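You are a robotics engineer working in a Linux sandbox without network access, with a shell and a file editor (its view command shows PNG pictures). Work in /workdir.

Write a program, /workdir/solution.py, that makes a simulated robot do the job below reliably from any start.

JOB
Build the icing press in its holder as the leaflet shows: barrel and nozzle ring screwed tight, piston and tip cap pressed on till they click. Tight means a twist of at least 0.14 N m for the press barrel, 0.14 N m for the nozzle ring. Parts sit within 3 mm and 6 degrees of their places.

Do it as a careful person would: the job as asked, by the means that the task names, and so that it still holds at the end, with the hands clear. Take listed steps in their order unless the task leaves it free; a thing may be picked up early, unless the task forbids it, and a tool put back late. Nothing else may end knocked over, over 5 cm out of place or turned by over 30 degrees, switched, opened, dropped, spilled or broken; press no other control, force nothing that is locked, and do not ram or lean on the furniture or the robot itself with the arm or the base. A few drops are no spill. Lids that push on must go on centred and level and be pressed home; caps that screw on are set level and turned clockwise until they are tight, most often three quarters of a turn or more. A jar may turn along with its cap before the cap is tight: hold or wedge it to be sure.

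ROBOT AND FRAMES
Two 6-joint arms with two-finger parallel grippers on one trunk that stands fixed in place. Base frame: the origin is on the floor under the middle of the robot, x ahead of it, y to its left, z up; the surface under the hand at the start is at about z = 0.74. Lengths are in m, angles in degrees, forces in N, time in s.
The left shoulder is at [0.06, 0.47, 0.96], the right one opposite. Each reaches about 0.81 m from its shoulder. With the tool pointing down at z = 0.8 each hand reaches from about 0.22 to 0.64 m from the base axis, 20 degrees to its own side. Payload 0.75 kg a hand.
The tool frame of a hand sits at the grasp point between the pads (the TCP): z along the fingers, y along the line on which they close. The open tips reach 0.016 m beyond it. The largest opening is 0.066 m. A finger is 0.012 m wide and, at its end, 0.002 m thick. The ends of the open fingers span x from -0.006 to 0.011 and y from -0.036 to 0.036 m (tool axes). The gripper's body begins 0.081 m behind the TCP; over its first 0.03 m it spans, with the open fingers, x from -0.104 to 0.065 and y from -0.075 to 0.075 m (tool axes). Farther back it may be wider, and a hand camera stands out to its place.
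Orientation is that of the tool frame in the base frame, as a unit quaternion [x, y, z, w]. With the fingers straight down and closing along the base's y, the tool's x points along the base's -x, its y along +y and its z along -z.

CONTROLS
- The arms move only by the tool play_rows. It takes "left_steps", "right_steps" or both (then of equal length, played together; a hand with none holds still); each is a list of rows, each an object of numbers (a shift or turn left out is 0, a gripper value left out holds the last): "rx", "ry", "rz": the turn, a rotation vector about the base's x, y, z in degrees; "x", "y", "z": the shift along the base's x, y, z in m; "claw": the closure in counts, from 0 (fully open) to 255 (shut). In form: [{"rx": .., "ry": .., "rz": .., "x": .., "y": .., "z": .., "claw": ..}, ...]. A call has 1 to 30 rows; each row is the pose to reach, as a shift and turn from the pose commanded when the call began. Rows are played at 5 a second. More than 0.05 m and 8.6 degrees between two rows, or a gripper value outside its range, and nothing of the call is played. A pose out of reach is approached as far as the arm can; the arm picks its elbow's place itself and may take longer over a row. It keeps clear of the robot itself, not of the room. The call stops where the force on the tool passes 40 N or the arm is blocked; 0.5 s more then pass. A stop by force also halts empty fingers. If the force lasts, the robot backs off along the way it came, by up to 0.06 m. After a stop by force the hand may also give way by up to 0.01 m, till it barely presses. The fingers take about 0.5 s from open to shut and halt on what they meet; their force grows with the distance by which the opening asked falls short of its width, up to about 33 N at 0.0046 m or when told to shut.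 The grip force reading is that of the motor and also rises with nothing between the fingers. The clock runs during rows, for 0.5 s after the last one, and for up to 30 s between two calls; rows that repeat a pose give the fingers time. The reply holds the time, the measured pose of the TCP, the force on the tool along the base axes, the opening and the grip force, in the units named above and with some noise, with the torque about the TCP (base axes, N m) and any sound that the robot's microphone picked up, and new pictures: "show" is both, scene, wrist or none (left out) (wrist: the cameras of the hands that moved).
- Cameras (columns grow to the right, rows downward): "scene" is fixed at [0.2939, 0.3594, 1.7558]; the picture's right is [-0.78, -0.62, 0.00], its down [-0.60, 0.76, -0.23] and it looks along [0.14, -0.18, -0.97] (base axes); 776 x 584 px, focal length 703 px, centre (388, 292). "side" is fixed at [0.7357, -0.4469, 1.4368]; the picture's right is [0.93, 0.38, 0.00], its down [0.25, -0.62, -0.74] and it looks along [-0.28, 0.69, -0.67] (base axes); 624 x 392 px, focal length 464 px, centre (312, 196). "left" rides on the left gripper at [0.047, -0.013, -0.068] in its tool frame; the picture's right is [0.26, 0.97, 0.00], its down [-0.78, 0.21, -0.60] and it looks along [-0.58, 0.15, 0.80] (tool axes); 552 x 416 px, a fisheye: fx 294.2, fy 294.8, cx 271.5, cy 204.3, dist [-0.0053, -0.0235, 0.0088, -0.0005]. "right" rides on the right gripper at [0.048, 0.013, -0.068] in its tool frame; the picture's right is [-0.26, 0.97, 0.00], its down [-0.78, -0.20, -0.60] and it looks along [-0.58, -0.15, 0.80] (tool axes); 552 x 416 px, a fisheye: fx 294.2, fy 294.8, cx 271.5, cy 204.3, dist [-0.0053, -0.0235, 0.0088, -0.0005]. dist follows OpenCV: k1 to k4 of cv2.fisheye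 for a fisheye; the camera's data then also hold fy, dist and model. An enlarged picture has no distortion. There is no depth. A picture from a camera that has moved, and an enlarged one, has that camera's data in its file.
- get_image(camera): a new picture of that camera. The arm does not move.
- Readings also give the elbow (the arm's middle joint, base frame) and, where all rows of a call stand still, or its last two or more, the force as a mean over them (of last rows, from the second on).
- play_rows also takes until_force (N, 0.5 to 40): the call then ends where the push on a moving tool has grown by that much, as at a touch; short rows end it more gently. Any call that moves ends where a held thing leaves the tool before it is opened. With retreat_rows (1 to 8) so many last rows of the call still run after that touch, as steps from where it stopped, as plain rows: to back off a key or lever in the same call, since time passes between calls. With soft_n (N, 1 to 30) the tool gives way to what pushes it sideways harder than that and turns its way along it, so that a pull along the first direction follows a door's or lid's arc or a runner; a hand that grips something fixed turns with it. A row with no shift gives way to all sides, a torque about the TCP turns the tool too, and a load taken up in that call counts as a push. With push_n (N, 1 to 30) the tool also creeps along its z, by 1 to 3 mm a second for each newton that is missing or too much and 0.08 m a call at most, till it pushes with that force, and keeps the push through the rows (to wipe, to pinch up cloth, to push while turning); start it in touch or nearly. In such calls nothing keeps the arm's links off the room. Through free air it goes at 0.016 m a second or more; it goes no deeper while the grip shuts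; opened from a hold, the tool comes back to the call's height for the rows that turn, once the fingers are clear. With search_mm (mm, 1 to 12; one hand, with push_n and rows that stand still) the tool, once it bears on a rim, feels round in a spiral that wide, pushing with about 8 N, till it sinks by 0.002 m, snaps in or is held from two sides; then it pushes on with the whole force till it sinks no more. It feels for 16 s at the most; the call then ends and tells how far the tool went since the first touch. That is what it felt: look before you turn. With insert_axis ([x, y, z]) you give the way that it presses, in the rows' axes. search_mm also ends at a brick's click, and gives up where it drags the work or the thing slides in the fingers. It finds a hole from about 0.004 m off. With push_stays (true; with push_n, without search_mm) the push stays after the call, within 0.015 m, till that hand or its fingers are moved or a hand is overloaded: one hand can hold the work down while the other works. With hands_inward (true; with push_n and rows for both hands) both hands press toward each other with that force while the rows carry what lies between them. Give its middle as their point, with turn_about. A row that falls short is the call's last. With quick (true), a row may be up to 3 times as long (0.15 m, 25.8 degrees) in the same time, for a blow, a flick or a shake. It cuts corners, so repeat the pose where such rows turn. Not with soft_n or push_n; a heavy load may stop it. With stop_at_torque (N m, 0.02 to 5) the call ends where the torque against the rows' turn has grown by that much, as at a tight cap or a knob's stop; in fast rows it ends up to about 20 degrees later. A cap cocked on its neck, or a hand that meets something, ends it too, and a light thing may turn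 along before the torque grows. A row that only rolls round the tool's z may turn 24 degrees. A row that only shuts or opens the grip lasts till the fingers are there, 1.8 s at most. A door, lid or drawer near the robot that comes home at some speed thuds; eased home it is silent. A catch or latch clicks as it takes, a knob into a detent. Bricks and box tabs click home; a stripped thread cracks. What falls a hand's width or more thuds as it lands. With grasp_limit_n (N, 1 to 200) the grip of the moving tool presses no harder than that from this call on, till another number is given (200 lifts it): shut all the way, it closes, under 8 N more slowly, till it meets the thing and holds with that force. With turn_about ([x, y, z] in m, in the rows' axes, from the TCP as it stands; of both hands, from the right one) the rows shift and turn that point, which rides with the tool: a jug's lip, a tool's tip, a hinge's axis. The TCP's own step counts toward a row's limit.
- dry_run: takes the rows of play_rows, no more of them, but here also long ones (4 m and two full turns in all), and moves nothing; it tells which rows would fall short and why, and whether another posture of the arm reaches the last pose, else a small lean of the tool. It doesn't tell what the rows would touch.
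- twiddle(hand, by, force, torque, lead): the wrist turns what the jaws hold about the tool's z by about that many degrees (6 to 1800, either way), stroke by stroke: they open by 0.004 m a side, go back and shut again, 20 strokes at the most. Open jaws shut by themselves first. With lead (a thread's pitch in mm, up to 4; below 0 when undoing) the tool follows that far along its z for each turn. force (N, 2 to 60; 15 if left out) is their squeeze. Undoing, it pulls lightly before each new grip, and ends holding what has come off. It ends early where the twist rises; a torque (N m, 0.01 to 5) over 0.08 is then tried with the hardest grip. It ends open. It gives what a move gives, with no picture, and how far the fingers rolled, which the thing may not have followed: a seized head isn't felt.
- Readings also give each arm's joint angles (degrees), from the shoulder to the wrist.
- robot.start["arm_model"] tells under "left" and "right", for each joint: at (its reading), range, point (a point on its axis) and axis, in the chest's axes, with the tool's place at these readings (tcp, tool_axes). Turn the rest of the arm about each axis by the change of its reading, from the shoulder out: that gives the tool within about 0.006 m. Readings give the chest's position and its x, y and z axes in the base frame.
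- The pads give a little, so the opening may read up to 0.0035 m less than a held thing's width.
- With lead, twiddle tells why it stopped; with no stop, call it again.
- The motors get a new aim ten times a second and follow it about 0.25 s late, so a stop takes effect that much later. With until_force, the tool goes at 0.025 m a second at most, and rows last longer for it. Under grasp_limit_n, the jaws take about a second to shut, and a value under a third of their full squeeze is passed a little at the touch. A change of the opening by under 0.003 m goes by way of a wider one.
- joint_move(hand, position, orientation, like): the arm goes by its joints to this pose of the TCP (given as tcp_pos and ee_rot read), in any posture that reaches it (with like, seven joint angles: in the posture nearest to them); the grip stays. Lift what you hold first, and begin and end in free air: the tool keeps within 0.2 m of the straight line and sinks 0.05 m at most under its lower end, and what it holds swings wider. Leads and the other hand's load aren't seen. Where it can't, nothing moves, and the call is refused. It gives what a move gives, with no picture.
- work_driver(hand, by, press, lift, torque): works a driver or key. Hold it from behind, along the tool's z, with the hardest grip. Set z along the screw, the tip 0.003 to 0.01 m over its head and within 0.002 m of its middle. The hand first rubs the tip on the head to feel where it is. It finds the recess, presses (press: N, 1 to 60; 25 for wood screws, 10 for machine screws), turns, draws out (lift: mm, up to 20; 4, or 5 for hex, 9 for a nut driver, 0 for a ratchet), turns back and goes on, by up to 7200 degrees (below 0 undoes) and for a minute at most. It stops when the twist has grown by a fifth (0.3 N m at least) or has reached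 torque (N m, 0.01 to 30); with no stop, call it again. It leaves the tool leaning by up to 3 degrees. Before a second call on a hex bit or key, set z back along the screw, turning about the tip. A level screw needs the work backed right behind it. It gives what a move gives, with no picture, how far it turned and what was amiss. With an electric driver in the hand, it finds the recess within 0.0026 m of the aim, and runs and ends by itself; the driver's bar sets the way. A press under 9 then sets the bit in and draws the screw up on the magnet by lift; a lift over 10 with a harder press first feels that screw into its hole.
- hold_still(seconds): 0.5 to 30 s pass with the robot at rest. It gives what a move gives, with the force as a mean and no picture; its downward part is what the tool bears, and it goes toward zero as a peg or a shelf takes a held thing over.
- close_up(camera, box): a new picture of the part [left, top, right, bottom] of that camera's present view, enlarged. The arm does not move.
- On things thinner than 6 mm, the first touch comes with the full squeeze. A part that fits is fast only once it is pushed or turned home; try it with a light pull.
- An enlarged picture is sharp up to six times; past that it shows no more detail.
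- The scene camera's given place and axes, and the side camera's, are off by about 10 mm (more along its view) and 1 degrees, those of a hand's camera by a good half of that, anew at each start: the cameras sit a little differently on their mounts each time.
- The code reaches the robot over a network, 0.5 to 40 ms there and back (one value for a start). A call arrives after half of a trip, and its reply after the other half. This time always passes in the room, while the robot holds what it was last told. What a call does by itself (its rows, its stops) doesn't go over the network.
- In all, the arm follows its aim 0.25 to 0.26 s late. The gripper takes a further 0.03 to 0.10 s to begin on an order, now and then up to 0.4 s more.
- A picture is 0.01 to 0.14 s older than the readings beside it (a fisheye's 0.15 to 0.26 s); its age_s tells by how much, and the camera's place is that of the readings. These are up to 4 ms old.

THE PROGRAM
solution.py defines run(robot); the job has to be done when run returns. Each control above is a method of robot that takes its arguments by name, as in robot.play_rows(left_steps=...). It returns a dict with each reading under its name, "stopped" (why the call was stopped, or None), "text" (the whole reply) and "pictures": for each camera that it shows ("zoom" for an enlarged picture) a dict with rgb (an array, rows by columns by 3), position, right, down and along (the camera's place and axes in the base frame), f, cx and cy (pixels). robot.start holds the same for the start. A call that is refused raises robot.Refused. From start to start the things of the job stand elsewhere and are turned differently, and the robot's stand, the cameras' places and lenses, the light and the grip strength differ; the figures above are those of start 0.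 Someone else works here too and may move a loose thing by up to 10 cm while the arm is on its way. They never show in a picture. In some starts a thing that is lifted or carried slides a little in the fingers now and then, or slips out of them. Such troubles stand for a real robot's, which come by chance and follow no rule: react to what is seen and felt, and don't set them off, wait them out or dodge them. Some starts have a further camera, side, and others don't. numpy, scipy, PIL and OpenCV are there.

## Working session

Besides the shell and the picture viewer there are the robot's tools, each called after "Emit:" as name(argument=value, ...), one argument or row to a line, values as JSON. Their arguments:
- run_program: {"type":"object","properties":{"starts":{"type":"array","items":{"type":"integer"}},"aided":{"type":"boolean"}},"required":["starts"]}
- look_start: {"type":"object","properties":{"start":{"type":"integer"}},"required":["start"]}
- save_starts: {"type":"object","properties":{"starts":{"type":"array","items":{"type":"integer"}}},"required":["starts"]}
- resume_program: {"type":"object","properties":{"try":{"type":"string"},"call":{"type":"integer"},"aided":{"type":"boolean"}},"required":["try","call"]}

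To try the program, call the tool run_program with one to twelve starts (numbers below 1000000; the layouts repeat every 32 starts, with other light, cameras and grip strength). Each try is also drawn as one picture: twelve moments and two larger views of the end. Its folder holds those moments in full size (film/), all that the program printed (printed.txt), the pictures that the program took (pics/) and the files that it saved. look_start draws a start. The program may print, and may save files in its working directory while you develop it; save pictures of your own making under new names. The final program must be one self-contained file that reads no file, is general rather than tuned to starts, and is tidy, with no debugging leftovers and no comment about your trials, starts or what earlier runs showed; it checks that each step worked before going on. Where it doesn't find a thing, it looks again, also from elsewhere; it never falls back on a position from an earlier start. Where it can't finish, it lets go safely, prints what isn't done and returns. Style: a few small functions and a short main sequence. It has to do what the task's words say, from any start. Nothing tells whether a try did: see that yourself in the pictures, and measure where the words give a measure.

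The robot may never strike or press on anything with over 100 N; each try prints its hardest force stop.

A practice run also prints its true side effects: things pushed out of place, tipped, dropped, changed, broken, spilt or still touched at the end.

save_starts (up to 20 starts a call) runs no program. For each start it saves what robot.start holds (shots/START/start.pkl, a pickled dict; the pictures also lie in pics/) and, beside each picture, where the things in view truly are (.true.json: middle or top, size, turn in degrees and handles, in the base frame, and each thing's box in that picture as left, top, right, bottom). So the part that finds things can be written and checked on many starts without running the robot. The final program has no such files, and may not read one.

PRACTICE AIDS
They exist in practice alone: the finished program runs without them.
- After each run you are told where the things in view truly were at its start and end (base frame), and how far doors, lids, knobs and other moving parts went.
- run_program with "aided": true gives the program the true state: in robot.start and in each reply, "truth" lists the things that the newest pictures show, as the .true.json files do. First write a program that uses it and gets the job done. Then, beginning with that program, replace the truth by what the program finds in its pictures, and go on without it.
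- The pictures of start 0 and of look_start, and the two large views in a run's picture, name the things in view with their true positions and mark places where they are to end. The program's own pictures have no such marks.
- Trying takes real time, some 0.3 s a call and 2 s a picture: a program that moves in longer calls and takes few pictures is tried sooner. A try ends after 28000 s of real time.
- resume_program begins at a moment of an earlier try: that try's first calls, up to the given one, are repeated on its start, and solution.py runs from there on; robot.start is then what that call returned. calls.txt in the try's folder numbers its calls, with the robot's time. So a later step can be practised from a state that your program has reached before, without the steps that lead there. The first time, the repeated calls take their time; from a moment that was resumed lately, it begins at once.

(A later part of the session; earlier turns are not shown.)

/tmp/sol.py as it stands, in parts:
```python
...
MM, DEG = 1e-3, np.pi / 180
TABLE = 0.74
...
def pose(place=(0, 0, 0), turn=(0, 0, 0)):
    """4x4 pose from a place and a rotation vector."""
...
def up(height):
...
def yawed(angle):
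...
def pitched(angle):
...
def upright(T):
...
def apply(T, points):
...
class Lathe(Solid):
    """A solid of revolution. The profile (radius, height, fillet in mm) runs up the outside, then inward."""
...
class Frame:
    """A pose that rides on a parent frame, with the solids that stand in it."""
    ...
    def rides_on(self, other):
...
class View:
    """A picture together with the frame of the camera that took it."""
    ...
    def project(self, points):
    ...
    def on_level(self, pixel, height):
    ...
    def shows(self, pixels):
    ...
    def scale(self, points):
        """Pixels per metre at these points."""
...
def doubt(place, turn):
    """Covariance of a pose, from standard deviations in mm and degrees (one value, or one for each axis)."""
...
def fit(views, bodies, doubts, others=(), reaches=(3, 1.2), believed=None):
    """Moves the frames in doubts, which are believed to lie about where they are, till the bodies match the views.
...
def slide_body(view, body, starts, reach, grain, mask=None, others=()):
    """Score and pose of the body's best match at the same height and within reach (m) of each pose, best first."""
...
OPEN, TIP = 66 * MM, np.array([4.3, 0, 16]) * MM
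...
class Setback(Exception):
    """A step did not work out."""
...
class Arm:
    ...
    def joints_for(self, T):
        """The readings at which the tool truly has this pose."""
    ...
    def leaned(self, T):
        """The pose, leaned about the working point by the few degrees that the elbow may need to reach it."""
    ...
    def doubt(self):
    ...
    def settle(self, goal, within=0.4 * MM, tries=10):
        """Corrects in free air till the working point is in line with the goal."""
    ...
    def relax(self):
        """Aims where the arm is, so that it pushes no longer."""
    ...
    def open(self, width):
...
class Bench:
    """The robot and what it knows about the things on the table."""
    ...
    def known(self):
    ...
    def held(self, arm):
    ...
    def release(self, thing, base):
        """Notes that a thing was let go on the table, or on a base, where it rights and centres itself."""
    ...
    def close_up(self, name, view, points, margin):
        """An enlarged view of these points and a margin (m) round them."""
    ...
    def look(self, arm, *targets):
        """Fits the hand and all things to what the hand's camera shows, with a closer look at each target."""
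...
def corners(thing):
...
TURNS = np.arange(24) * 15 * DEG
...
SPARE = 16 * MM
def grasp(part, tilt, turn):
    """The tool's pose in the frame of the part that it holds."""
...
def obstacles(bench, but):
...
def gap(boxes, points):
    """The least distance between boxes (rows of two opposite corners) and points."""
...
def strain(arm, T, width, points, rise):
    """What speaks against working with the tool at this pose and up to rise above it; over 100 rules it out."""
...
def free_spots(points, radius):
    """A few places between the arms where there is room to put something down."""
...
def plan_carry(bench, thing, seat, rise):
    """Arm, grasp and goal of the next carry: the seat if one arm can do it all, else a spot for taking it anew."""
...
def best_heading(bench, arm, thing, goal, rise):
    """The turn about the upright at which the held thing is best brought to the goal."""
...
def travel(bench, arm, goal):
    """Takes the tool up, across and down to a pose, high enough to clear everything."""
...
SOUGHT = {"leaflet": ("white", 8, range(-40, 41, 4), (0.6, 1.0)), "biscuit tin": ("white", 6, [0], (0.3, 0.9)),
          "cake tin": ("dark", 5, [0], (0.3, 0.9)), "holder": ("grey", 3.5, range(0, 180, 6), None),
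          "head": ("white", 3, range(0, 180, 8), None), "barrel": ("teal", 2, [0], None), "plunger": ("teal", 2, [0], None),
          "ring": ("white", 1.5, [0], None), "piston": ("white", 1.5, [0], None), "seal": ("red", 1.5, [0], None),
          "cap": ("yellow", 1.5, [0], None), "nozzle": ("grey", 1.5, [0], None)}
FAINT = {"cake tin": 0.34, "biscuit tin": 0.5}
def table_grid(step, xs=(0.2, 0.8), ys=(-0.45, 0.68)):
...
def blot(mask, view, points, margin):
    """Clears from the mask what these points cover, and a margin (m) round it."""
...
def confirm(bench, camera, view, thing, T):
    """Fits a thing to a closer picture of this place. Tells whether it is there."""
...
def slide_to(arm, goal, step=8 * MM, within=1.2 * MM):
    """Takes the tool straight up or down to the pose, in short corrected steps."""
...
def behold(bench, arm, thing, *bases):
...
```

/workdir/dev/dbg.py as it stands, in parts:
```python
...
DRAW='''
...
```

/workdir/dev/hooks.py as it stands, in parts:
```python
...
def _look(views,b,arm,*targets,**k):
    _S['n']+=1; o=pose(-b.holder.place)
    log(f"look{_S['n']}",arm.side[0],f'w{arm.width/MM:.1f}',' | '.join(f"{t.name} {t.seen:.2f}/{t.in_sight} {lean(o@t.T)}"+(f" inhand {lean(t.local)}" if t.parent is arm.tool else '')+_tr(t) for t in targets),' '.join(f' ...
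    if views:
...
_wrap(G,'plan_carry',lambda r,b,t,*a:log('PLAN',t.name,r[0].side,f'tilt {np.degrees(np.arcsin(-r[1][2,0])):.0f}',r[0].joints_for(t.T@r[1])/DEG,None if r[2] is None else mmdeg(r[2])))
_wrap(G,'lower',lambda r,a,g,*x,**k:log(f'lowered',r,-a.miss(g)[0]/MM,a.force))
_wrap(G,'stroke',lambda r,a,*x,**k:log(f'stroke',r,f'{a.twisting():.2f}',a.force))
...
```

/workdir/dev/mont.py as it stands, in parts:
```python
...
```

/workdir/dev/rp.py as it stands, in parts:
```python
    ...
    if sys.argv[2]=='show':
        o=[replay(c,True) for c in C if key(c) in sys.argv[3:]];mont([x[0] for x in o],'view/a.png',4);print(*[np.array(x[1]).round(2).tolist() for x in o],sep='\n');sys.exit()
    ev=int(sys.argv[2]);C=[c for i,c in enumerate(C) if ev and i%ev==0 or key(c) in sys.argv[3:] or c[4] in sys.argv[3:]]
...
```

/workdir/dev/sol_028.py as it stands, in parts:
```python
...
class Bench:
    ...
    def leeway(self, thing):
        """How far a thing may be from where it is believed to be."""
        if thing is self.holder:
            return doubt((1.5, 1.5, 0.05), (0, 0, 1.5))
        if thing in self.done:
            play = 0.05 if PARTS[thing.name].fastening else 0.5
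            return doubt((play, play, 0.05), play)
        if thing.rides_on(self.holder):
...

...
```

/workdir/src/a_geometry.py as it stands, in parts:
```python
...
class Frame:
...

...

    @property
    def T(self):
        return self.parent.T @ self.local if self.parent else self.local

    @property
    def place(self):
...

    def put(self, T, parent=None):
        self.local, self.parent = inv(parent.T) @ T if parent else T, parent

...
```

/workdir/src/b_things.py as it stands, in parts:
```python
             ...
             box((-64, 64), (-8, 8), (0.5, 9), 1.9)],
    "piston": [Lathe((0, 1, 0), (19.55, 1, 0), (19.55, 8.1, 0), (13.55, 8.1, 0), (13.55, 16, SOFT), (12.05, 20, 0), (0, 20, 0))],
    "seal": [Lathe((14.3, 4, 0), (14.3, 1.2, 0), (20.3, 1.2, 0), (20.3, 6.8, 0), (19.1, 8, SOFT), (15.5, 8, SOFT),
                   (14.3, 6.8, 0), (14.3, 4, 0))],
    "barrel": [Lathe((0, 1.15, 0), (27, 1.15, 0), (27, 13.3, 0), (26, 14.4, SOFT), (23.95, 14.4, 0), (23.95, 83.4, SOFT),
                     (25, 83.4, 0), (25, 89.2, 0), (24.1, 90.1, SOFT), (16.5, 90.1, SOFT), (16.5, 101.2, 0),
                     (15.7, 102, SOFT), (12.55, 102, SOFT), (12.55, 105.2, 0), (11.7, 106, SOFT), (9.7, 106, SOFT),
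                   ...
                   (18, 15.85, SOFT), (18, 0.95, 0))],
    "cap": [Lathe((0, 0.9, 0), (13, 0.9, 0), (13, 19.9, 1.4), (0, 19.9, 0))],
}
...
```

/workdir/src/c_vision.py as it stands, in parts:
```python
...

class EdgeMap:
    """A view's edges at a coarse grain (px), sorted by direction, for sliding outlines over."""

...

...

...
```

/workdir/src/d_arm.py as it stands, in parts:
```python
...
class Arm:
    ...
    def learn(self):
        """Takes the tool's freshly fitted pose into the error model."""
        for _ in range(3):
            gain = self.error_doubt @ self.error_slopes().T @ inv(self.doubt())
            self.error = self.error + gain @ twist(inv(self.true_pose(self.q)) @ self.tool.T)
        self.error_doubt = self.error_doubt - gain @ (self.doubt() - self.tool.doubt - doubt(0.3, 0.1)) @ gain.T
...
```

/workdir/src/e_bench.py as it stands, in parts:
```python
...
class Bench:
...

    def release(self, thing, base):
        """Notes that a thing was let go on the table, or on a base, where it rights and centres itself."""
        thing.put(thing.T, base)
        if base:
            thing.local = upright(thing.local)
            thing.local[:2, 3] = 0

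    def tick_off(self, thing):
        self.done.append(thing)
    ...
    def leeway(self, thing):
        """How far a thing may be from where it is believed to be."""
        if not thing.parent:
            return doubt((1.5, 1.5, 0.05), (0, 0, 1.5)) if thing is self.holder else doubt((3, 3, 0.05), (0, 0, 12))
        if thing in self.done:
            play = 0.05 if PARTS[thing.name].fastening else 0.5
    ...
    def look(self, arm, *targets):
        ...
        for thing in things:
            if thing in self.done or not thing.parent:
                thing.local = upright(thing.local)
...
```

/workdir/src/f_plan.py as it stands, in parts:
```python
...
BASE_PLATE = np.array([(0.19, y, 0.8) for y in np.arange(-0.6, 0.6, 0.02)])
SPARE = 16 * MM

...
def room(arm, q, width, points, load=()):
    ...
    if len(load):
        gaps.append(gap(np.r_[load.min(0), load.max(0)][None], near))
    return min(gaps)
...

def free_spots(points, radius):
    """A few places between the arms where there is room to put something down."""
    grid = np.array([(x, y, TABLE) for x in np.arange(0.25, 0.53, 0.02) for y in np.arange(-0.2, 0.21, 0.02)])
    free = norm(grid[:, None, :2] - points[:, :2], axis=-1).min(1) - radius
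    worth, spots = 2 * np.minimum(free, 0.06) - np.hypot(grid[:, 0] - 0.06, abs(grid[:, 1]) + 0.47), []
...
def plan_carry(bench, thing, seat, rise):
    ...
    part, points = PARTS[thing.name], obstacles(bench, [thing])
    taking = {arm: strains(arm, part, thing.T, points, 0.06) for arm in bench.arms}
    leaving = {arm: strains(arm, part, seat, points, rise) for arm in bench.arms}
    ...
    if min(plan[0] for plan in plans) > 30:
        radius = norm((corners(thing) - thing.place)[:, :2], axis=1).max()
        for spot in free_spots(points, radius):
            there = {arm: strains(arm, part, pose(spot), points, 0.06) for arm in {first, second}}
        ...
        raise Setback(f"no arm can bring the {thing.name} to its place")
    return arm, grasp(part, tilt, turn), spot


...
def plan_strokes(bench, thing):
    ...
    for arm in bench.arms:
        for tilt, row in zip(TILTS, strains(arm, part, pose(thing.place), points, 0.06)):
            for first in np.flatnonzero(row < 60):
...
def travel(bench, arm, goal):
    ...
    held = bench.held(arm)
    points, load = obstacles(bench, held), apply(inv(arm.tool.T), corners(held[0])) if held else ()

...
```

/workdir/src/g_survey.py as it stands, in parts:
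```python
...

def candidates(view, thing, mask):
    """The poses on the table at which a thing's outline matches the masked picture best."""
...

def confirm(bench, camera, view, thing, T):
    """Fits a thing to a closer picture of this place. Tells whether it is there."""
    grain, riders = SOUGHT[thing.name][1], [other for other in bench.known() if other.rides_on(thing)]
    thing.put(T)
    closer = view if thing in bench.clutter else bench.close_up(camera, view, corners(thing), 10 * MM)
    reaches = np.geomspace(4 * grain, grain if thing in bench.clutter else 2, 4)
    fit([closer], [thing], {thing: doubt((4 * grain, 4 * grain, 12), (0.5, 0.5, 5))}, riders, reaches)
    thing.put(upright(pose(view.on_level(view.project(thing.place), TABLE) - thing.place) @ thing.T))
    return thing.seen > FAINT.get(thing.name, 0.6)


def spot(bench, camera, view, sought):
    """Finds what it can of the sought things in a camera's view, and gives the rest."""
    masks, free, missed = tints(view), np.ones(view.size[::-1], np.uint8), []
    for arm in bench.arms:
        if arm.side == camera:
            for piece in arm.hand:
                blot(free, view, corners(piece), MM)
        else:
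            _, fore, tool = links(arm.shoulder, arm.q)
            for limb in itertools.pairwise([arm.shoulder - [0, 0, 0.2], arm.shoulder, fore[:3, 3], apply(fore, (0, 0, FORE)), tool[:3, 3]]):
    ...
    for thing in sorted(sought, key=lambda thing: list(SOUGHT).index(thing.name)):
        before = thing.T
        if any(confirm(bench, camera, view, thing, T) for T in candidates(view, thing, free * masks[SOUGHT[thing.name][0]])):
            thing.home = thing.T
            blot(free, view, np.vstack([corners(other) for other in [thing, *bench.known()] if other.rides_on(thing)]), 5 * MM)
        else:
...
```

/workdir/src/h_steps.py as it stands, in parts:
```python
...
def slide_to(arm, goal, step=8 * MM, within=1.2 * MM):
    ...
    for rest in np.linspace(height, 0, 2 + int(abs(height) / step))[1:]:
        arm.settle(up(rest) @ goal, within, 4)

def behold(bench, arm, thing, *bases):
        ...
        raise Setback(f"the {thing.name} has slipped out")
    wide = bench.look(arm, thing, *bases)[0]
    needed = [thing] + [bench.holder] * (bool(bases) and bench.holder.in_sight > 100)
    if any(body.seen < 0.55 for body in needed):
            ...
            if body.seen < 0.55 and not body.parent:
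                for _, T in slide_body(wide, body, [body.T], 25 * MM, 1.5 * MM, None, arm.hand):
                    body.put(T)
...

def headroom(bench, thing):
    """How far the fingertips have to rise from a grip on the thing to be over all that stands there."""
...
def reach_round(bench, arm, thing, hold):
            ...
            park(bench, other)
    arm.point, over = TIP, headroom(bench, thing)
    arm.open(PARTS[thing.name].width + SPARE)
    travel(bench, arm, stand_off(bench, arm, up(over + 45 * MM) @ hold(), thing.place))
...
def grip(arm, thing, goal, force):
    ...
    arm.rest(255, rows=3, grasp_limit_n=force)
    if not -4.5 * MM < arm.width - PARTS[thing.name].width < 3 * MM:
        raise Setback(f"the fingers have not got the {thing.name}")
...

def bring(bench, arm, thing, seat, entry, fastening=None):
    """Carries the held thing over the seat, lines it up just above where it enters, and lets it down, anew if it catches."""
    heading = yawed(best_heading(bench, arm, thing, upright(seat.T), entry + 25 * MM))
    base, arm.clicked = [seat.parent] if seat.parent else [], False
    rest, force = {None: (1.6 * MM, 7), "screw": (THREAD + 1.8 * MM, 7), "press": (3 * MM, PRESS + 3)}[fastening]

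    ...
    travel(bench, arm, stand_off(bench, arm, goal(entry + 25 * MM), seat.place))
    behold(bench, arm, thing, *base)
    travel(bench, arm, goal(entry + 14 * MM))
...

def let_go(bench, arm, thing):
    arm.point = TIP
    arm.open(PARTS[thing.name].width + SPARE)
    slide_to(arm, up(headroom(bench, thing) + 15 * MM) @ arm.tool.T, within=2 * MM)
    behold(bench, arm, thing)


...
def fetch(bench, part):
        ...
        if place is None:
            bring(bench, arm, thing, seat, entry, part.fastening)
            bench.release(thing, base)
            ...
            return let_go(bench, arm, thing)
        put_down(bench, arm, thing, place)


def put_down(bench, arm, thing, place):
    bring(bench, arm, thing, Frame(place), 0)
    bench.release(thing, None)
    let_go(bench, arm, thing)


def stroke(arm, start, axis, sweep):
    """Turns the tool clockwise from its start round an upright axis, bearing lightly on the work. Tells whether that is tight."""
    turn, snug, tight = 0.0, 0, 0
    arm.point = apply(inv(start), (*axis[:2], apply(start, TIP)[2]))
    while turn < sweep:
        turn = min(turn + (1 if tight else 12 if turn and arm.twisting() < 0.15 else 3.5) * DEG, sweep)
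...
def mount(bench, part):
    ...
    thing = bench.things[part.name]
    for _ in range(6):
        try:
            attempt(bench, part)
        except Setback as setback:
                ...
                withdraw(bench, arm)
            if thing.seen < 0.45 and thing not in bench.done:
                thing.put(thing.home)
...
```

```bash
cd /workdir && python - <<'E'
import pickle,cv2,numpy as np,glob
ims=[]
for f in sorted(glob.glob('runs/030_*/drops.pkl')):
    d=pickle.load(open(f,'rb'))
    for n,(z,t,p) in d['parts'].items():
        if t['tilt']>10:
            im=z['rgb'];h,w=im.shape[:2];im=cv2.resize(im[:,(w-h)//2:(w+h)//2],(260,260),interpolation=cv2.INTER_AREA)[...,::-1].copy()
            cv2.putText(im,f"{f.split('start')[1].split('/')[0]} {n} {t['tilt']}",(3,15),0,.5,(0,0,255),1);ims.append(im)
            print(f[5:17],n,{k:v for k,v in t.items() if k not in('name','box')})
ims+= [0*ims[0]]*(-len(ims)%5)
cv2.imwrite('view/a.png',np.vstack([np.hstack(ims[i:i+5]) for i in range(0,len(ims),5)]))
E
```

```text
030_start11/ plunger {'centre': [0.587, 0.218, 0.751], 'size': [0.034, 0.034, 0.098], 'yaw': -5.0, 'tilt': 99, 'foot_top_z': [0.721, 0.781]}
030_start11/ piston {'centre': [0.591, 0.357, 0.75], 'size': [0.039, 0.039, 0.02], 'yaw': -98.0, 'tilt': 180, 'foot_top_z': [0.74, 0.76]}
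030_start12/ plunger {'centre': [0.374, 0.586, 0.751], 'size': [0.034, 0.034, 0.098], 'yaw': -159.0, 'tilt': 99, 'foot_top_z': [0.722, 0.781]}
030_start12/ cap {'centre': [0.574, -0.176, 0.75], 'size': [0.026, 0.026, 0.02], 'yaw': -125.0, 'tilt': 180, 'foot_top_z': [0.74, 0.76]}
030_start15/ plunger {'centre': [0.41, -0.084, 0.751], 'size': [0.034, 0.034, 0.098], 'yaw': 147.0, 'tilt': 99, 'foot_top_z': [0.721, 0.781]}
030_start15/ barrel {'centre': [0.428, 0.485, 0.766], 'size': [0.054, 0.054, 0.106], 'yaw': -168.0, 'tilt': 92, 'foot_top_z': [0.738, 0.794]}
030_start4/d seal {'centre': [0.41, -0.028, 0.744], 'size': [0.041, 0.041, 0.008], 'yaw': 114.0, 'tilt': 180, 'foot_top_z': [0.74, 0.748]}
030_start4/d cap {'centre': [0.406, 0.14, 0.75], 'size': [0.026, 0.026, 0.02], 'yaw': 88.0, 'tilt': 180, 'foot_top_z': [0.74, 0.76]}
030_start6/d plunger {'centre': [0.481, -0.103, 0.751], 'size': [0.034, 0.034, 0.098], 'yaw': 118.0, 'tilt': 99, 'foot_top_z': [0.72, 0.782]}
030_start6/d ring {'centre': [0.586, 0.334, 0.749], 'size': [0.044, 0.044, 0.018], 'yaw': 96.0, 'tilt': 180, 'foot_top_z': [0.74, 0.758]}
030_start7/d plunger {'centre': [0.303, 0.073, 0.751], 'size': [0.034, 0.034, 0.098], 'yaw': -146.0, 'tilt': 99, 'foot_top_z': [0.722, 0.781]}
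030_start7/d barrel {'centre': [0.366, 0.174, 0.774], 'size': [0.054, 0.054, 0.106], 'yaw': 55.0, 'tilt': 81, 'foot_top_z': [0.733, 0.814]}
030_start7/d cap {'centre': [0.604, -0.305, 0.75], 'size': [0.026, 0.026, 0.02], 'yaw': -40.0, 'tilt': 180, 'foot_top_z': [0.74, 0.76]}
```

View /workdir/view/a.png

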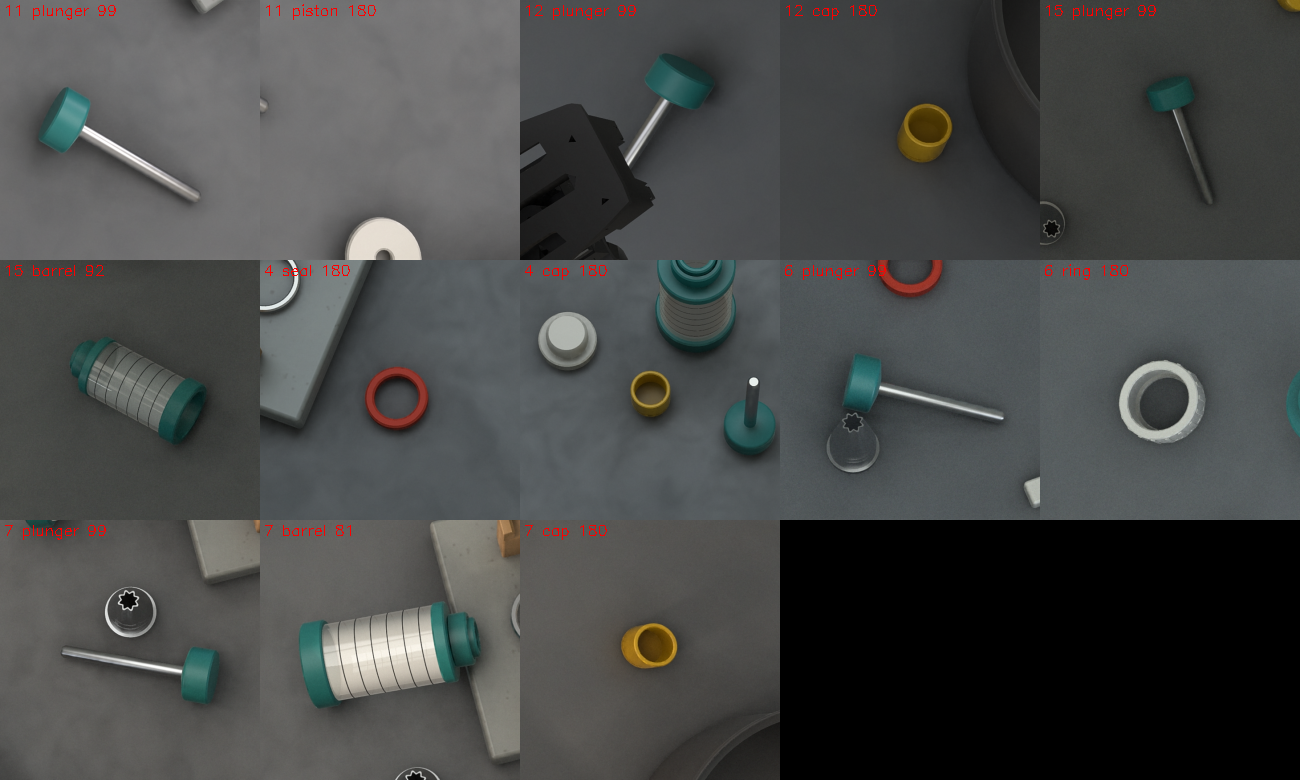

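```bash
cd /workdir && cp -r src dev/src_031 && python - <<'E'
import sys; sys.path.insert(0,'dev')
from ed import *
# ---- things
sub('b','Lathe((0, 1, 0), (19.55, 1, 0),','Lathe((0, 9, 0), (4.4, 9, SOFT), (4.4, 0, 0.5), (18.55, 0, SOFT), (19.55, 1, 0),')
sub('b','''(19.55, 8.1, 0), (13.55, 8.1, 0), (13.55, 16, SOFT)''','''(19.55, 8.1, 0),
                     (13.55, 8.1, 0), (13.55, 16, SOFT)''')
sub('b','''Lathe((0, 1.15, 0), (27, 1.15, 0), (27, 13.3, 0), (26, 14.4, SOFT), (23.95, 14.4, 0), (23.95, 83.4, SOFT),
''','''Lathe((0, 80, 0), (21, 80, SOFT), (21, 1.15, 0), (27, 1.15, 0), (27, 13.3, 0), (26, 14.4, SOFT), (23.95, 14.4, 0), (23.95, 83.4, SOFT),
''')
sub('b','Lathe((0, 0.9, 0), (13, 0.9, 0),','Lathe((0, 17, 0), (10.2, 17, SOFT), (10.2, 0, 0.5), (12.1, 0, SOFT), (13, 0.9, 0),')
open('src/b_things.py','a').write('''
# A part that has fallen over: width and height at which it is taken, a tilt from which it rights itself, and those at which it rests.
Fallen = namedtuple("Fallen", "width grip tilts")
FALLEN = {name: Fallen(width * MM, grip * MM, np.array(tilts) * DEG) for name, width, grip, *tilts in (
    ("plunger", 8, 50, 15, 99), ("head", 54, 5, 70, 180), ("piston", 39, 4.5, 35, 122, 180), ("seal", 40.6, 4, 30, 90),
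    ("barrel", 48, 60, 8, 92), ("nozzle", 31.5, 5, 20, 105), ("ring", 44.2, 9, 15, 90, 180), ("cap", 26, 10, 15, 90, 180))}
''')
sub('a','''    def put(self, T, parent=None):''','''    @property
    def stands(self):
        return self.T[2, 2] > 0.7

    def put(self, T, parent=None):''')
# ---- vision
redef('c','doubt','''def doubt(place, turn, T=np.eye(4)):
    """Covariance of a pose, from standard deviations in mm and degrees: along its own axes, or the room's if it is given as T."""
    R = block_diag(T[:3, :3], T[:3, :3])
    return R.T @ np.diag(np.r_[np.ones(3) * place * MM, np.ones(3) * turn * DEG] + 1e-6) ** 2 @ R
''')
sub('c','''class EdgeMap:''','''def reverse(views, body, others):
    """Turns a body end for end if more of its edges are seen that way. Tells whether it did."""
    twin = Frame(body.T @ up(HEIGHT[body.name]) @ pitched(np.pi), None, body.solids)
    fit(views, [twin], {twin: doubt(1, 1)}, [other for other in others if other is not body])
    gain = (twin.seen - 0.5) * twin.in_sight - (body.seen - 0.5) * body.in_sight
    if twin.seen > 0.6 and gain > 20:
        body.put(twin.T)
        return True
    return False


class EdgeMap:''')
# ---- bench
redef('e','release','''    def release(self, thing, base):
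        """Notes that a thing was let go on the table, or on a base, where it rights and centres itself."""
        thing.put(thing.T, base)
        if thing.stands:
            thing.local = upright(thing.local)
        if base:
            thing.local[:2, 3] = 0
''')
sub('e','''        if not thing.parent:
            return doubt((1.5, 1.5, 0.05), (0, 0, 1.5)) if thing is self.holder else doubt((3, 3, 0.05), (0, 0, 12))
''','''        if thing is self.holder:
            return doubt((1.5, 1.5, 0.05), (0, 0, 1.5))
        if not thing.parent:
            return doubt((3, 3, 0.05), (0, 0, 12)) if thing.stands else doubt((3, 3, 0.7), (1.5, 1.5, 12), thing.T)
''')
sub('e','if thing in self.done or not thing.parent:','if thing in self.done or not thing.parent and thing.stands:')
redef('e','corners','''def corners(thing, T=None):
    return apply(thing.T if T is None else T, np.vstack([solid.corner for solid in thing.solids]))


def middle(thing, T):
    return apply(T, (0, 0, HEIGHT[thing.name] / 2))


def resting(thing, turn, tilt):
    """The pose of a thing that is so turned and tilted and touches the level 0, with its middle over the origin."""
    T = yawed(turn) @ pitched(tilt)
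    return pose(-np.r_[middle(thing, T)[:2], min(corners(thing, T)[:, 2].min(), 0)]) @ T
''')
# ---- plan
sub('f','''        gaps.append(gap(np.r_[load.min(0), load.max(0)][None], near))''','''        gaps += [gap(np.r_[load.min(0), load.max(0)][None], near), apply(T, load)[:, 2].min() - TABLE]''')
sub('f','corners(held[0])) if held else ()','corners(held[0])) if held else TIP[None]')
sub('f','def free_spots(points, radius):','def free_spots(points, thing):')
sub('f','to put something down','to put the thing down')
sub('f','.min(1) - radius','.min(1) - max(solid.radius for solid in thing.solids)')
sub('f','''        radius = norm((corners(thing) - thing.place)[:, :2], axis=1).max()
        for spot in free_spots(points, radius):''','''        for spot in free_spots(points, thing):''')
sub('f','''    return arm, grasp(part, tilt, turn), spot
''','''    hold = grasp(part, tilt, turn)
    return arm, hold, None if spot is None else spot @ best_heading(bench, arm, thing, hold, spot, RISE)
''')
sub('f',', 0.06) for arm',', RISE) for arm')
sub('f','points, 0.06)):','points, RISE)):')
sub('f','SPARE = 16 * MM','SPARE, RISE = 16 * MM, 55 * MM')
redef('f','best_heading','''def best_heading(bench, arm, thing, hold, goal, rise):
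    """The turn about the upright at which the thing, so held, is best brought to the goal."""
    points, width = obstacles(bench, [thing]), min(PARTS[thing.name].width + SPARE, OPEN)
    return min(map(yawed, (0, np.pi) if thing.name == "head" else TURNS), key=lambda turn: strain(arm, goal @ turn @ hold, width, points, rise))


def plan_turn(bench, thing):
    """Arm, grasp and goal of a carry that brings a fallen part a step nearer to upright, or else lays it handier for that."""
    part, points, plans = FALLEN[thing.name], obstacles(bench, [thing]), [(1000,)]
    stage, width = 1 + abs(np.cos(part.tilts[1:]) - thing.T[2, 2]).argmin(), min(part.width + SPARE, OPEN)

    def hold(tilt, turn):
        return pose((0, 0, part.grip), (0, 0, turn)) @ pitched(np.pi - tilt) @ pose([0, 0, 4 * MM] - TIP)

    def effort(arm, where, tilt, turns):
        for turn in turns:
            T = where @ hold(tilt, turn)
            fits = T[2, 2] < -0.3 and abs(T[2, 1]) < 0.55 and apply(T, TIP)[2] - abs(T[2, :2]) @ (5 * MM, width / 2) > TABLE + MM
            yield strain(arm, T, width, points, RISE) + 20 * abs(T[2, 1]) + 10 * T[2, 0] ** 2 if fits else 1000, turn

    def still_to_do(goal, stage):
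        tilt = part.tilts[stage - 1:stage + 1].mean()
        return 60 * stage + min(min(effort(arm, goal, sign * tilt, (0, np.pi)))[0] for arm in bench.arms for sign in (1, -1))

    goals = [(pose(spot) @ resting(thing, turn, part.tilts[k]), k) for spot in free_spots(points, thing) for turn in TURNS[::2] for k in (stage - 1, stage)]
    goals = sorted(((k and still_to_do(goal, k), goal) for goal, k in goals), key=lambda goal: goal[0])
    for arm, tilt in itertools.product(bench.arms, np.arange(-180, 180, 4) * DEG):
        taking, turn = min(effort(arm, thing.T, tilt, (0, np.pi) if thing.name == "head" else TURNS))
        for rest, goal in itertools.takewhile(lambda goal: taking + goal[0] < min(plan[0] for plan in plans), goals):
            leaving, spin = min(effort(arm, goal, tilt, (0, np.pi)))
            plans.append((taking + leaving + rest, arm, hold(tilt, turn), goal @ yawed(spin - turn)))
    cost, *plan = min(plans, key=lambda plan: plan[0])
    if cost > 400:
        raise Setback(f"no arm can take the {thing.name} as it lies")
    return plan
''')
# ---- survey
redef('g','candidates','''def postures(thing):
    """The ways in which a thing may rest on the table: upright at first, any way once a part has gone astray."""
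    turns, tilts = SOUGHT[thing.name][2], FALLEN[thing.name].tilts[1:] if thing.name in FALLEN and thing.home is not None else ()
    return [resting(thing, turn * DEG, tilt) for tilt in (0, *tilts) for turn in (range(0, 360, 6) if np.sin(tilt) > 0.1 else turns)]


def candidates(view, thing, tint, free):
    """The poses on the table at which a thing's outline matches the picture best, where that is free and has its tint."""
    _, grain, _, xs = SOUGHT[thing.name]
    step = np.clip(3 * grain * MM * (view.camera.place[2] - TABLE) / HEIGHT[thing.name], 0.03, 0.15)
    places, ways = table_grid(step, xs, (-0.6, 0.85)) if xs else table_grid(step), postures(thing)
    near, cover, found = tint * free, 0.55, []
    if ways[-1][2, 2] < 0.5:
        near, cover = free * (cv2.distanceTransform(1 - near, cv2.DIST_L2, 3) < HEIGHT[thing.name] * view.scale(places).max()), 0.15
    for score, T in slide_body(view, thing, [pose(place) @ way for place in places for way in ways], 0.7 * step, grain * MM, near):
        if len(found) < 5 and score > 0.09 and all(norm(middle(thing, T) - middle(thing, other)) > 0.02 for other in found):
            around = np.ones_like(free)
            blot(around, view, corners(thing, T), 0)
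            found += [T] * (cv2.mean(tint * free, 1 - around)[0] > cover)
    return found
''')
redef('g','confirm','''def confirm(bench, camera, view, thing, T):
    """Fits a thing to a closer picture of this place, in its other postures too unless it matches well. Tells whether it is there."""
    grain, riders = SOUGHT[thing.name][1], [other for other in bench.known() if other.rides_on(thing)]
    closer = view if thing in bench.clutter else bench.close_up(camera, view, corners(thing, T), 10 * MM)
    reaches = np.geomspace(4 * grain, grain if thing in bench.clutter else 2, 4)

    def match(guess):
        thing.put(guess)
        lean = 0.5 if thing.stands else 2
        fit([closer], [thing], {thing: doubt((4 * grain, 4 * grain, 12), (lean, lean, 5), guess)}, riders, reaches)
        return thing.seen, pose(view.on_level(view.project(thing.place), guess[2, 3]) - thing.place) @ thing.T

    results = [match(T)]
    if thing.seen < 0.75 and thing.name in FALLEN and thing.home is not None:
        guesses = [pose((*middle(thing, T)[:2], TABLE)) @ way for way in postures(thing)]
        results += [match(guess) for _, guess in slide_body(closer, thing, guesses, 12 * MM, grain * MM / 2)[:5]]
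    thing.seen, T = max(results, key=lambda result: result[0])
    thing.put(upright(T) if T[2, 2] > 0.7 else T)
    return thing.seen > FAINT.get(thing.name, 0.6)
''')
sub('g','''        before = thing.T
        if any(confirm(bench, camera, view, thing, T) for T in candidates(view, thing, free * masks[SOUGHT[thing.name][0]])):
''','''        before = thing.T
        if (thing.home is not None and confirm(bench, camera, view, thing, before)
                or any(confirm(bench, camera, view, thing, T) for T in candidates(view, thing, masks[SOUGHT[thing.name][0]], free))):
''')
# ---- steps
sub('h','arm.settle(up(rest) @ goal, within, 4)','arm.settle(arm.leaned(up(rest) @ goal), within, 4)')
sub('h','''    wide = bench.look(arm, thing, *bases)[0]
''','''    views = bench.look(arm, thing, *bases)
''')
sub('h','slide_body(wide, body,','slide_body(views[0], body,')
sub('h','''        bench.look(arm, thing, *bases)
''','''        views = bench.look(arm, thing, *bases)
    if thing.name in ("ring", "cap") and not thing.parent and reverse(views, thing, bench.known() + arm.hand):
        raise Setback(f"the {thing.name} lies the other way round")
''')
redef('h','headroom','''def headroom(bench, thing, T):
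    """How far the fingertips have to rise from this pose of the tool to be over the thing and all that stands with it."""
    there = [other for other in bench.things.values() if norm((other.place - thing.place)[:2]) < 15 * MM]
    return max(corners(other)[:, 2].max() for other in there) - apply(T, TIP)[2] + 5 * MM * abs(T[2, 0])


def breadth(thing):
    return (PARTS if thing.stands else FALLEN)[thing.name].width
''')
sub('h','''TIP, headroom(bench, thing)
    arm.open(PARTS[thing.name].width + SPARE)''','''TIP, headroom(bench, thing, hold())
    arm.open(breadth(thing) + SPARE)''')
sub('h','arm.width - PARTS[thing.name].width < 3','arm.width - breadth(thing) < 3')
sub('h','yawed(best_heading(bench, arm, thing, upright(seat.T), entry + 25 * MM))','best_heading(bench, arm, thing, inv(thing.local), upright(seat.T), max(entry + 25 * MM, RISE))')
sub('h','''    base, arm.clicked = [seat.parent] if seat.parent else [], False
''','''    fastening, arm.clicked = PARTS[thing.name].fastening, False
''')
sub('h','seat, entry, fastening=None):','seat, entry):')
sub('h','behold(bench, arm, thing, *base)','behold(bench, arm, thing, seat.parent)')
sub('h','bring(bench, arm, thing, seat, entry, part.fastening)','bring(bench, arm, thing, seat, entry)')
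redef('h','let_go','''def let_go(bench, arm, thing):
    arm.point = TIP
    arm.open(arm.width + SPARE)
    slide_to(arm, up(headroom(bench, thing, arm.tool.T) + 15 * MM) @ arm.tool.T, within=2 * MM)
    behold(bench, arm, thing)
''')
sub('h','''    for _ in range(3):
        arm, hold, place = plan_carry(bench, thing, upright(seat.T), entry + 25 * MM)
''','''    for _ in range(6):
        arm, hold, place = plan_carry(bench, thing, upright(seat.T), max(entry + 25 * MM, RISE)) if thing.stands else plan_turn(bench, thing)
''')
redef('h','put_down','''def put_down(bench, arm, thing, place):
    arm.point, arm.clicked = TIP, False
    travel(bench, arm, up(25 * MM) @ place @ inv(thing.local))
    behold(bench, arm, thing)
    slide_to(arm, up(8 * MM) @ place @ inv(thing.local), within=2 * MM)
    lower(arm, place @ inv(thing.local), PARTS[thing.name], 1.5 * MM, 3)
    arm.relax()
    bench.release(thing, None)
    thing.home = thing.T
    let_go(bench, arm, thing)
''')
sub('h','''    for _ in range(6):
        try:
            attempt''','''    for _ in range(10):
        try:
            attempt''')
sub('h','''            if thing.seen < 0.45 and thing not in bench.done:''','''            if thing.parent and thing.seen < 0.45 and thing not in bench.done:''')
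sub('dev/hooks.py','''_wrap(G,'lower',''','''def tilt_of(T): return np.degrees(np.arccos(np.clip(T[2,2],-1,1)))
_wrap(G,'plan_turn',lambda r,b,t:log('TURN',t.name,r[0].side,f'{tilt_of(t.T):.0f}->{tilt_of(r[2]):.0f}',*[f"w{np.degrees(np.arcsin(-T[2,:2]))} q{r[0].joints_for(T)/DEG}" for T in (t.T@r[1],r[2]@r[1])],r[2][:2,3]/MM))
_wrap(G,'lower',''')
sub('dev/hooks.py','''{lean(o@t.T)}"+''','''{lean(o@t.T)}"+('' if t.stands else f' t{tilt_of(t.T):.0f}')+''')
E
./mk; cat dev/dbg.py | head -40; cat dev/rp.py
```

```text
import glob,pickle,json,sys,time
sys.path.insert(0,'/workdir/dev')
from mont import mont
def load(*names):
    return '\n'.join(open(f).read() for f in sorted(glob.glob('/workdir/src/*.py')) if not names or f.split('/')[-1][0] in names)
NAMES={'press holder':'holder','plunger':'plunger','winged press head':'head','piston':'piston','piston seal':'seal','press barrel':'barrel','star nozzle':'nozzle','nozzle ring':'ring','tip cap':'cap'}
DRAW='''
np.set_printoptions(precision=2,suppress=True,linewidth=200)
def mmdeg(T): return twist(T)/np.r_[[MM]*3,[DEG]*3]
def draw(view,bodies,others=(),crop=None,size=500,gain=1.0):
    tr=[Trace(view,b,[*bodies,*others]) for b in bodies]; tr=[t.measure(1.2*MM) for t in tr if len(t.points)>3]
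    o,k=np.zeros(2),size/view.size.max()
    px=[t.pixels for t in tr if crop and t.body in crop]
    if px:
        px=np.vstack(px); w=np.ptp(px,axis=0).max()*1.15+10; o=(px.min(0)+px.max(0))/2-w/2; k=size/w
    im=cv2.warpAffine(view.rgb,np.array([[k,0,-k*o[0]],[0,k,-k*o[1]]]),(size,size),flags=cv2.INTER_CUBIC)
    im=np.ascontiguousarray((im*gain).clip(0,255).astype(np.uint8))
    for t in tr:
        g,b=t.misfit(.2*MM)
        for u,ok in zip(t.pixels,b>.5): cv2.circle(im,tuple(np.rint((u-o)*k*16).astype(int).tolist()),14,(0,255,0) if ok else (255,0,255),-1,cv2.LINE_AA,4)
    return im
def true_pose(t): return pose([*t['centre'][:2],t['foot_top_z'][0]],(0,0,t['yaw']*DEG))
'''
# rp.py RUNPREFIX [every] [start:look ...]: replays logged looks with the present code
import os;os.environ['OMP_NUM_THREADS']=os.environ['OPENBLAS_NUM_THREADS']='1'
import ll;from ll import *
import re,collections,multiprocessing as mp
cv2.setNumThreads(1);np.set_printoptions(precision=1,suppress=True,linewidth=200)
def cases(prefix):
    out=[]
    for d in sorted(glob.glob(f'/workdir/runs/{prefix}*')):
        prev=None
        for l in open(d+'/log.txt'):
            m0=re.search(r'\[(\d+) .*?look(\d+) ',l)
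            if not m0: continue
            m=re.search(r'look\d+ . w\S+ (\w+) (\S+)/(\d+) \[(.*?)\]( inhand \[.*?\])? TRUE \[(.*?)\] z(\S+) tilt(\d+)(?: \| (\w+))?',l)
            if m and prev and m[1]!='holder' and int(m[8])<40: out.append((os.path.basename(d),int(m0[2]),prev,int(m0[1]),m[1],m[9],np.array(m[6].split()+[m[7],m[8]],float)))
            prev=int(m0[1])
    return out
def replay(c,show=False):
    run,n,prev,call,name,base,t=c
    b,a,V=load_look(run,call);p,pa,_=load_look(run,prev);th=b.things[name]
    st=pickle.load(open(f'/workdir/runs/{run}/ck/{call}.pkl','rb'));b.done=[b.things[k] for k in st['done']]
    q=p.arms[a.side=='right'];a.error,a.error_doubt=q.error,q.error_doubt+np.diag(a.DRIFT**2)*min(2*norm(q.q-a.q),2);a.tool.put(a.true_pose(a.q));kw={}
    for k,x in b.things.items():
        y=p.things[k];same=(x.parent and x.parent.name)==(y.parent and y.parent.name)
        if same and (x.parent or norm(x.place-y.place)<.015): x.local=y.local
        elif x.parent is a.tool: x.local=x.local@pose(np.random.RandomState(n).randn(3)*.7*MM);hasattr(b,'pick') and b.pick(a,x)
        elif not same: x.put(y.T,x.parent);b.release(x,x.parent)
    a.rest=lambda:0;b.picture=lambda *x:V[0];V[-1].along=V[0].along;it=itertools.cycle(V[1:]);b.close_up=lambda *x:next(it);t0=time.process_time()
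    b.look(a,th,*([b.things[base]] if base else []),**kw)
    e=(th.place-b.holder.place)/MM
    r=[th.seen,norm(e[:2]-t[:2]),e[2]-t[2],np.arccos(min(th.T[2,2],1))/DEG-t[3],time.process_time()-t0]
    k='hand' if th.parent is a.tool else 'seat' if th.parent else 'table'
    return (draw(V[1],b.known(),a.hand,size=460,gain=1.4),r) if show else (c,k,r)
if __name__=='__main__':
    C=cases(sys.argv[1]);key=lambda c:f"{c[0].split('start')[1]}:{c[1]}"
    if sys.argv[2]=='show':
        o=[replay(c,True) for c in C if key(c) in sys.argv[3:]];mont([x[0] for x in o],'view/a.png',4);print(*[np.array(x[1]).round(2).tolist() for x in o],sep='\n');sys.exit()
    ev=int(sys.argv[2]);C=[c for i,c in enumerate(C) if ev and i%ev==0 or key(c) in sys.argv[3:] or c[4] in sys.argv[3:]]
    R=mp.Pool(2).map(replay,C);S=collections.defaultdict(list);bad=[]
    for c,k,r in R:
        near=np.hypot(*c[6][:2])<20;S[k].append(r)
        if key(c) in sys.argv[3:] or r[0]<.55 or abs(r[2])>2.3 or abs(r[3])>3.5 or near and r[1]>3.5: bad.append(f"{key(c)} {c[4]} {k} {r[0]:.2f} {np.array(r[1:4])}")
    for k,v in S.items(): v=abs(np.array(v));print(k,len(v),f'seen {np.quantile(v[:,0],.1):.2f}/{np.median(v[:,0]):.2f} err',np.minimum(v[:,1:],8).mean(0).round(2).tolist())
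    print(len(bad),*bad,sep='; ')
```

```bash
cd /workdir && cat > dev/s6.py <<'E'
from dbg import *
exec(load());exec(DRAW)
ims=[]
def mkview(d,cam):
    v=View.__new__(View);vars(v).update(d);v.camera=cam;v.lab=cv2.cvtColor(v.rgb.astype(np.float32)/255,cv2.COLOR_RGB2Lab);return v
for s,ck in ((4,349),(6,341),(7,343),(11,334),(12,352),(15,326)):
    class R: start=pickle.load(open(f"/workdir/shots/{s}/start.pkl",'rb'))
    b=Bench(R);st=pickle.load(open(f'/workdir/runs/030_start{s}/ck/{ck}.pkl','rb'));d=pickle.load(open(f'/workdir/runs/030_start{s}/drops.pkl','rb'))
    fr={**b.things,**{c.name:c for c in b.clutter},**b.cameras}
    for n,(T,p,h) in st['fr'].items():
        if n in fr: fr[n].local,fr[n].home=(h if h is not None else T),h
    for a,v in zip(b.arms,st['arms']): vars(a).update(v)
    cam=b.cameras['scene'];wide=mkview(d['wide'],cam);Z=[mkview(z,cam) for z,t,p in d['parts'].values()]
    def close_up(name,view,points,margin):
        c=[z for z in Z if z.shows(z.project(points)).all()]
        return max(c,key=lambda z:z.focal[0]) if c else view
    b.close_up=close_up;t0=time.time();sought=[b.things[n] for n in PARTS]
    missed=spot(b,'scene',wide,sought);h=np.array(st['truth']['holder']['centre']);out=[]
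    for th in sought:
        t=d['parts'][th.name][1];e=norm((middle(th,th.T)-b.holder.place-t['centre']+h)[:2])/MM;tl=np.degrees(np.arccos(th.T[2,2].clip(-1,1)))
        out.append(f"{th.name} {'MISS' if th in missed else ''}{th.seen:.2f} e{e:.0f} {tl:.0f}/{t['tilt']}")
        if t['tilt']>10: ims.append(draw(close_up(0,wide,corners(th),0),[th],crop=[th],size=250))
    print(s,f'{time.time()-t0:.0f}s',*out,sep=' | ',flush=True)
mont(ims,'view/a.png',5)
E
cd /workdir && PYTHONPATH=dev python dev/s6.py
```

```text
Traceback (most recent call last):
  File "/workdir/dev/s6.py", line 2, in <module>
    exec(load());exec(DRAW)
    ~~~~^^^^^^^^
  File "<string>", line 5, in <module>
ModuleNotFoundError: No module named 'cv2'
```

```bash
cd /workdir && python dev/s6.py
```

```text
4 | 20s | plunger 0.96 e4 0/0 | head 0.88 e3 0/0 | piston 0.87 e2 0/0 | seal 0.92 e1 0/180 | barrel 0.94 e4 0/0 | nozzle 0.95 e3 0/0 | ring 0.95 e3 0/0 | cap MISS0.07 e57 0/180
6 | 36s | plunger 0.68 e0 99/99 | head 0.88 e0 0/0 | piston 0.81 e2 0/0 | seal 0.94 e1 0/0 | barrel 0.88 e0 0/0 | nozzle 0.92 e1 0/0 | ring 0.92 e1 180/180 | cap 0.92 e1 0/0
7 | 76s | plunger 0.63 e2 101/99 | head 0.91 e2 0/0 | piston 0.78 e2 0/0 | seal 0.93 e2 0/0 | barrel 0.62 e2 87/81 | nozzle 0.83 e0 0/0 | ring 0.95 e2 0/0 | cap 0.92 e4 0/180
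11 | 70s | plunger 0.73 e3 100/99 | head 0.89 e5 0/0 | piston 0.84 e5 179/180 | seal 0.94 e4 0/0 | barrel 0.94 e2 0/0 | nozzle 0.91 e4 0/0 | ring 0.94 e4 0/0 | cap 0.92 e2 0/0
12 | 37s | plunger 0.72 e12 100/99 | head 0.90 e6 0/0 | piston 0.76 e6 177/0 | seal 0.94 e7 0/0 | barrel 0.93 e9 0/0 | nozzle 0.65 e722 107/0 | ring 0.93 e6 0/0 | cap 0.92 e10 179/180
15 | 70s | plunger MISS0.20 e85 0/99 | head 0.92 e2 0/0 | piston 0.75 e1 0/0 | seal 0.95 e2 0/0 | barrel 0.86 e2 92/92 | nozzle 0.95 e2 0/0 | ring 0.95 e1 0/0 | cap 0.92 e1 0/0
(1250, 750)
```

View /workdir/view/a.png

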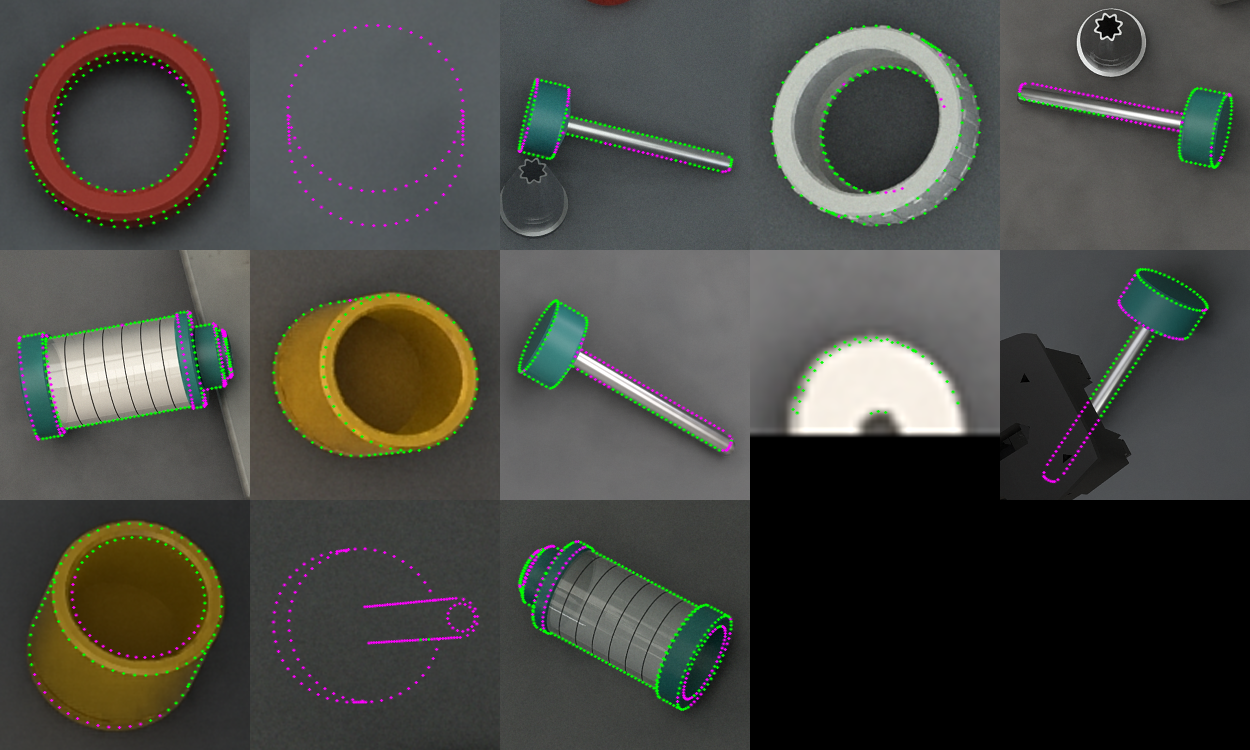

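```bash
cd /workdir && sed -e 's/^for s,ck in .*/for s,ck in ((4,349),(12,352),(15,326)):/' -e 's/^    b.close_up=close_up;/    b.close_up=close_up;G=globals();_c=G.setdefault("C0",confirm);G["confirm"]=lambda b,c,v,t,T:(lambda r:(t.name in("cap","plunger","nozzle") and print("   ",t.name,r,round(t.seen,2),t.in_sight,middle(t,t.T)[:2],round(t.T[2,2],2),round(T[2,2],2),d["parts"][t.name][2][:2]),r)[1])(C0(b,c,v,t,T));/' -e '/^mont/d' dev/s6.py > dev/s7.py; python dev/s7.py
```

```text
    plunger True 0.96 173 [0.47 0.16] 1.0 1.0 [0.47 0.16]
    cap False 0.07 112 [0.44 0.09] 0.01 1.0 [0.42 0.13]
    nozzle True 0.95 168 [ 0.55 -0.06] 1.0 1.0 [ 0.55 -0.06]
4 | 18s | plunger 0.96 e4 0/0 | head 0.88 e3 0/0 | piston 0.87 e2 0/0 | seal 0.92 e1 0/180 | barrel 0.94 e4 0/0 | nozzle 0.95 e3 0/0 | ring 0.95 e3 0/0 | cap MISS0.07 e57 0/180
    plunger False 0.46 161 [0.42 0.53] -0.1 1.0 [0.38 0.58]
    plunger True 0.72 156 [0.37 0.59] -0.18 -0.16 [0.38 0.58]
    cap False 0.02 102 [ 0.64 -0.15] 0.0 1.0 [ 0.58 -0.19]
    cap True 0.92 135 [ 0.58 -0.2 ] -1.0 -1.0 [ 0.58 -0.19]
    nozzle False 0.19 152 [0.64 0.11] -0.23 1.0 [0.63 0.09]
    nozzle False 0.54 140 [0.39 0.65] -0.3 -0.26 [0.63 0.09]
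    nozzle True 0.65 152 [0.26 0.68] -0.29 -0.26 [0.63 0.09]
12 | 34s | plunger 0.72 e12 100/99 | head 0.90 e6 0/0 | piston 0.76 e6 177/0 | seal 0.94 e7 0/0 | barrel 0.93 e9 0/0 | nozzle 0.65 e722 107/0 | ring 0.93 e6 0/0 | cap 0.92 e10 179/180
    plunger False 0.28 147 [ 0.44 -0.03] -0.12 1.0 [ 0.4  -0.08]
    plunger False 0.57 158 [ 0.4 -0.1] -0.15 -0.16 [ 0.4  -0.08]
    plunger False 0.2 158 [ 0.41 -0.05] -0.21 1.0 [ 0.4  -0.08]
    cap True 0.92 87 [ 0.54 -0.09] 1.0 1.0 [ 0.54 -0.09]
    nozzle True 0.95 168 [ 0.28 -0.05] 1.0 1.0 [ 0.28 -0.06]
15 | 57s | plunger MISS0.20 e85 0/99 | head 0.92 e2 0/0 | piston 0.75 e1 0/0 | seal 0.95 e2 0/0 | barrel 0.86 e2 92/92 | nozzle 0.95 e2 0/0 | ring 0.95 e1 0/0 | cap 0.92 e1 0/0
```

```bash
cd /workdir && sed -e 's/^for s,ck in .*/for s,ck in ((4,349),(12,352)):/' -e 's/^    b.close_up=close_up;/    b.close_up=close_up;G=globals();_c=G.setdefault("C0",candidates);G["candidates"]=lambda v,t,ti,fr:(t.name=={4:"cap",12:"nozzle"}[s] and M.append(np.dstack([v.rgb[...,0]*1.3+60*(1-fr),v.rgb[...,1]*1.3,v.rgb[...,2]*1.3+70*(ti if s==4 else 0)]).clip(0,255).astype(np.uint8)),C0(v,t,ti,fr))[1];/' -e 's/^ims=\[\]/ims=[];M=[]/' -e 's/^mont.*/mont(M,"view\/a.png",2)/' dev/s6.py > dev/s7.py; python dev/s7.py >/dev/null
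```

```text
(no output)
```

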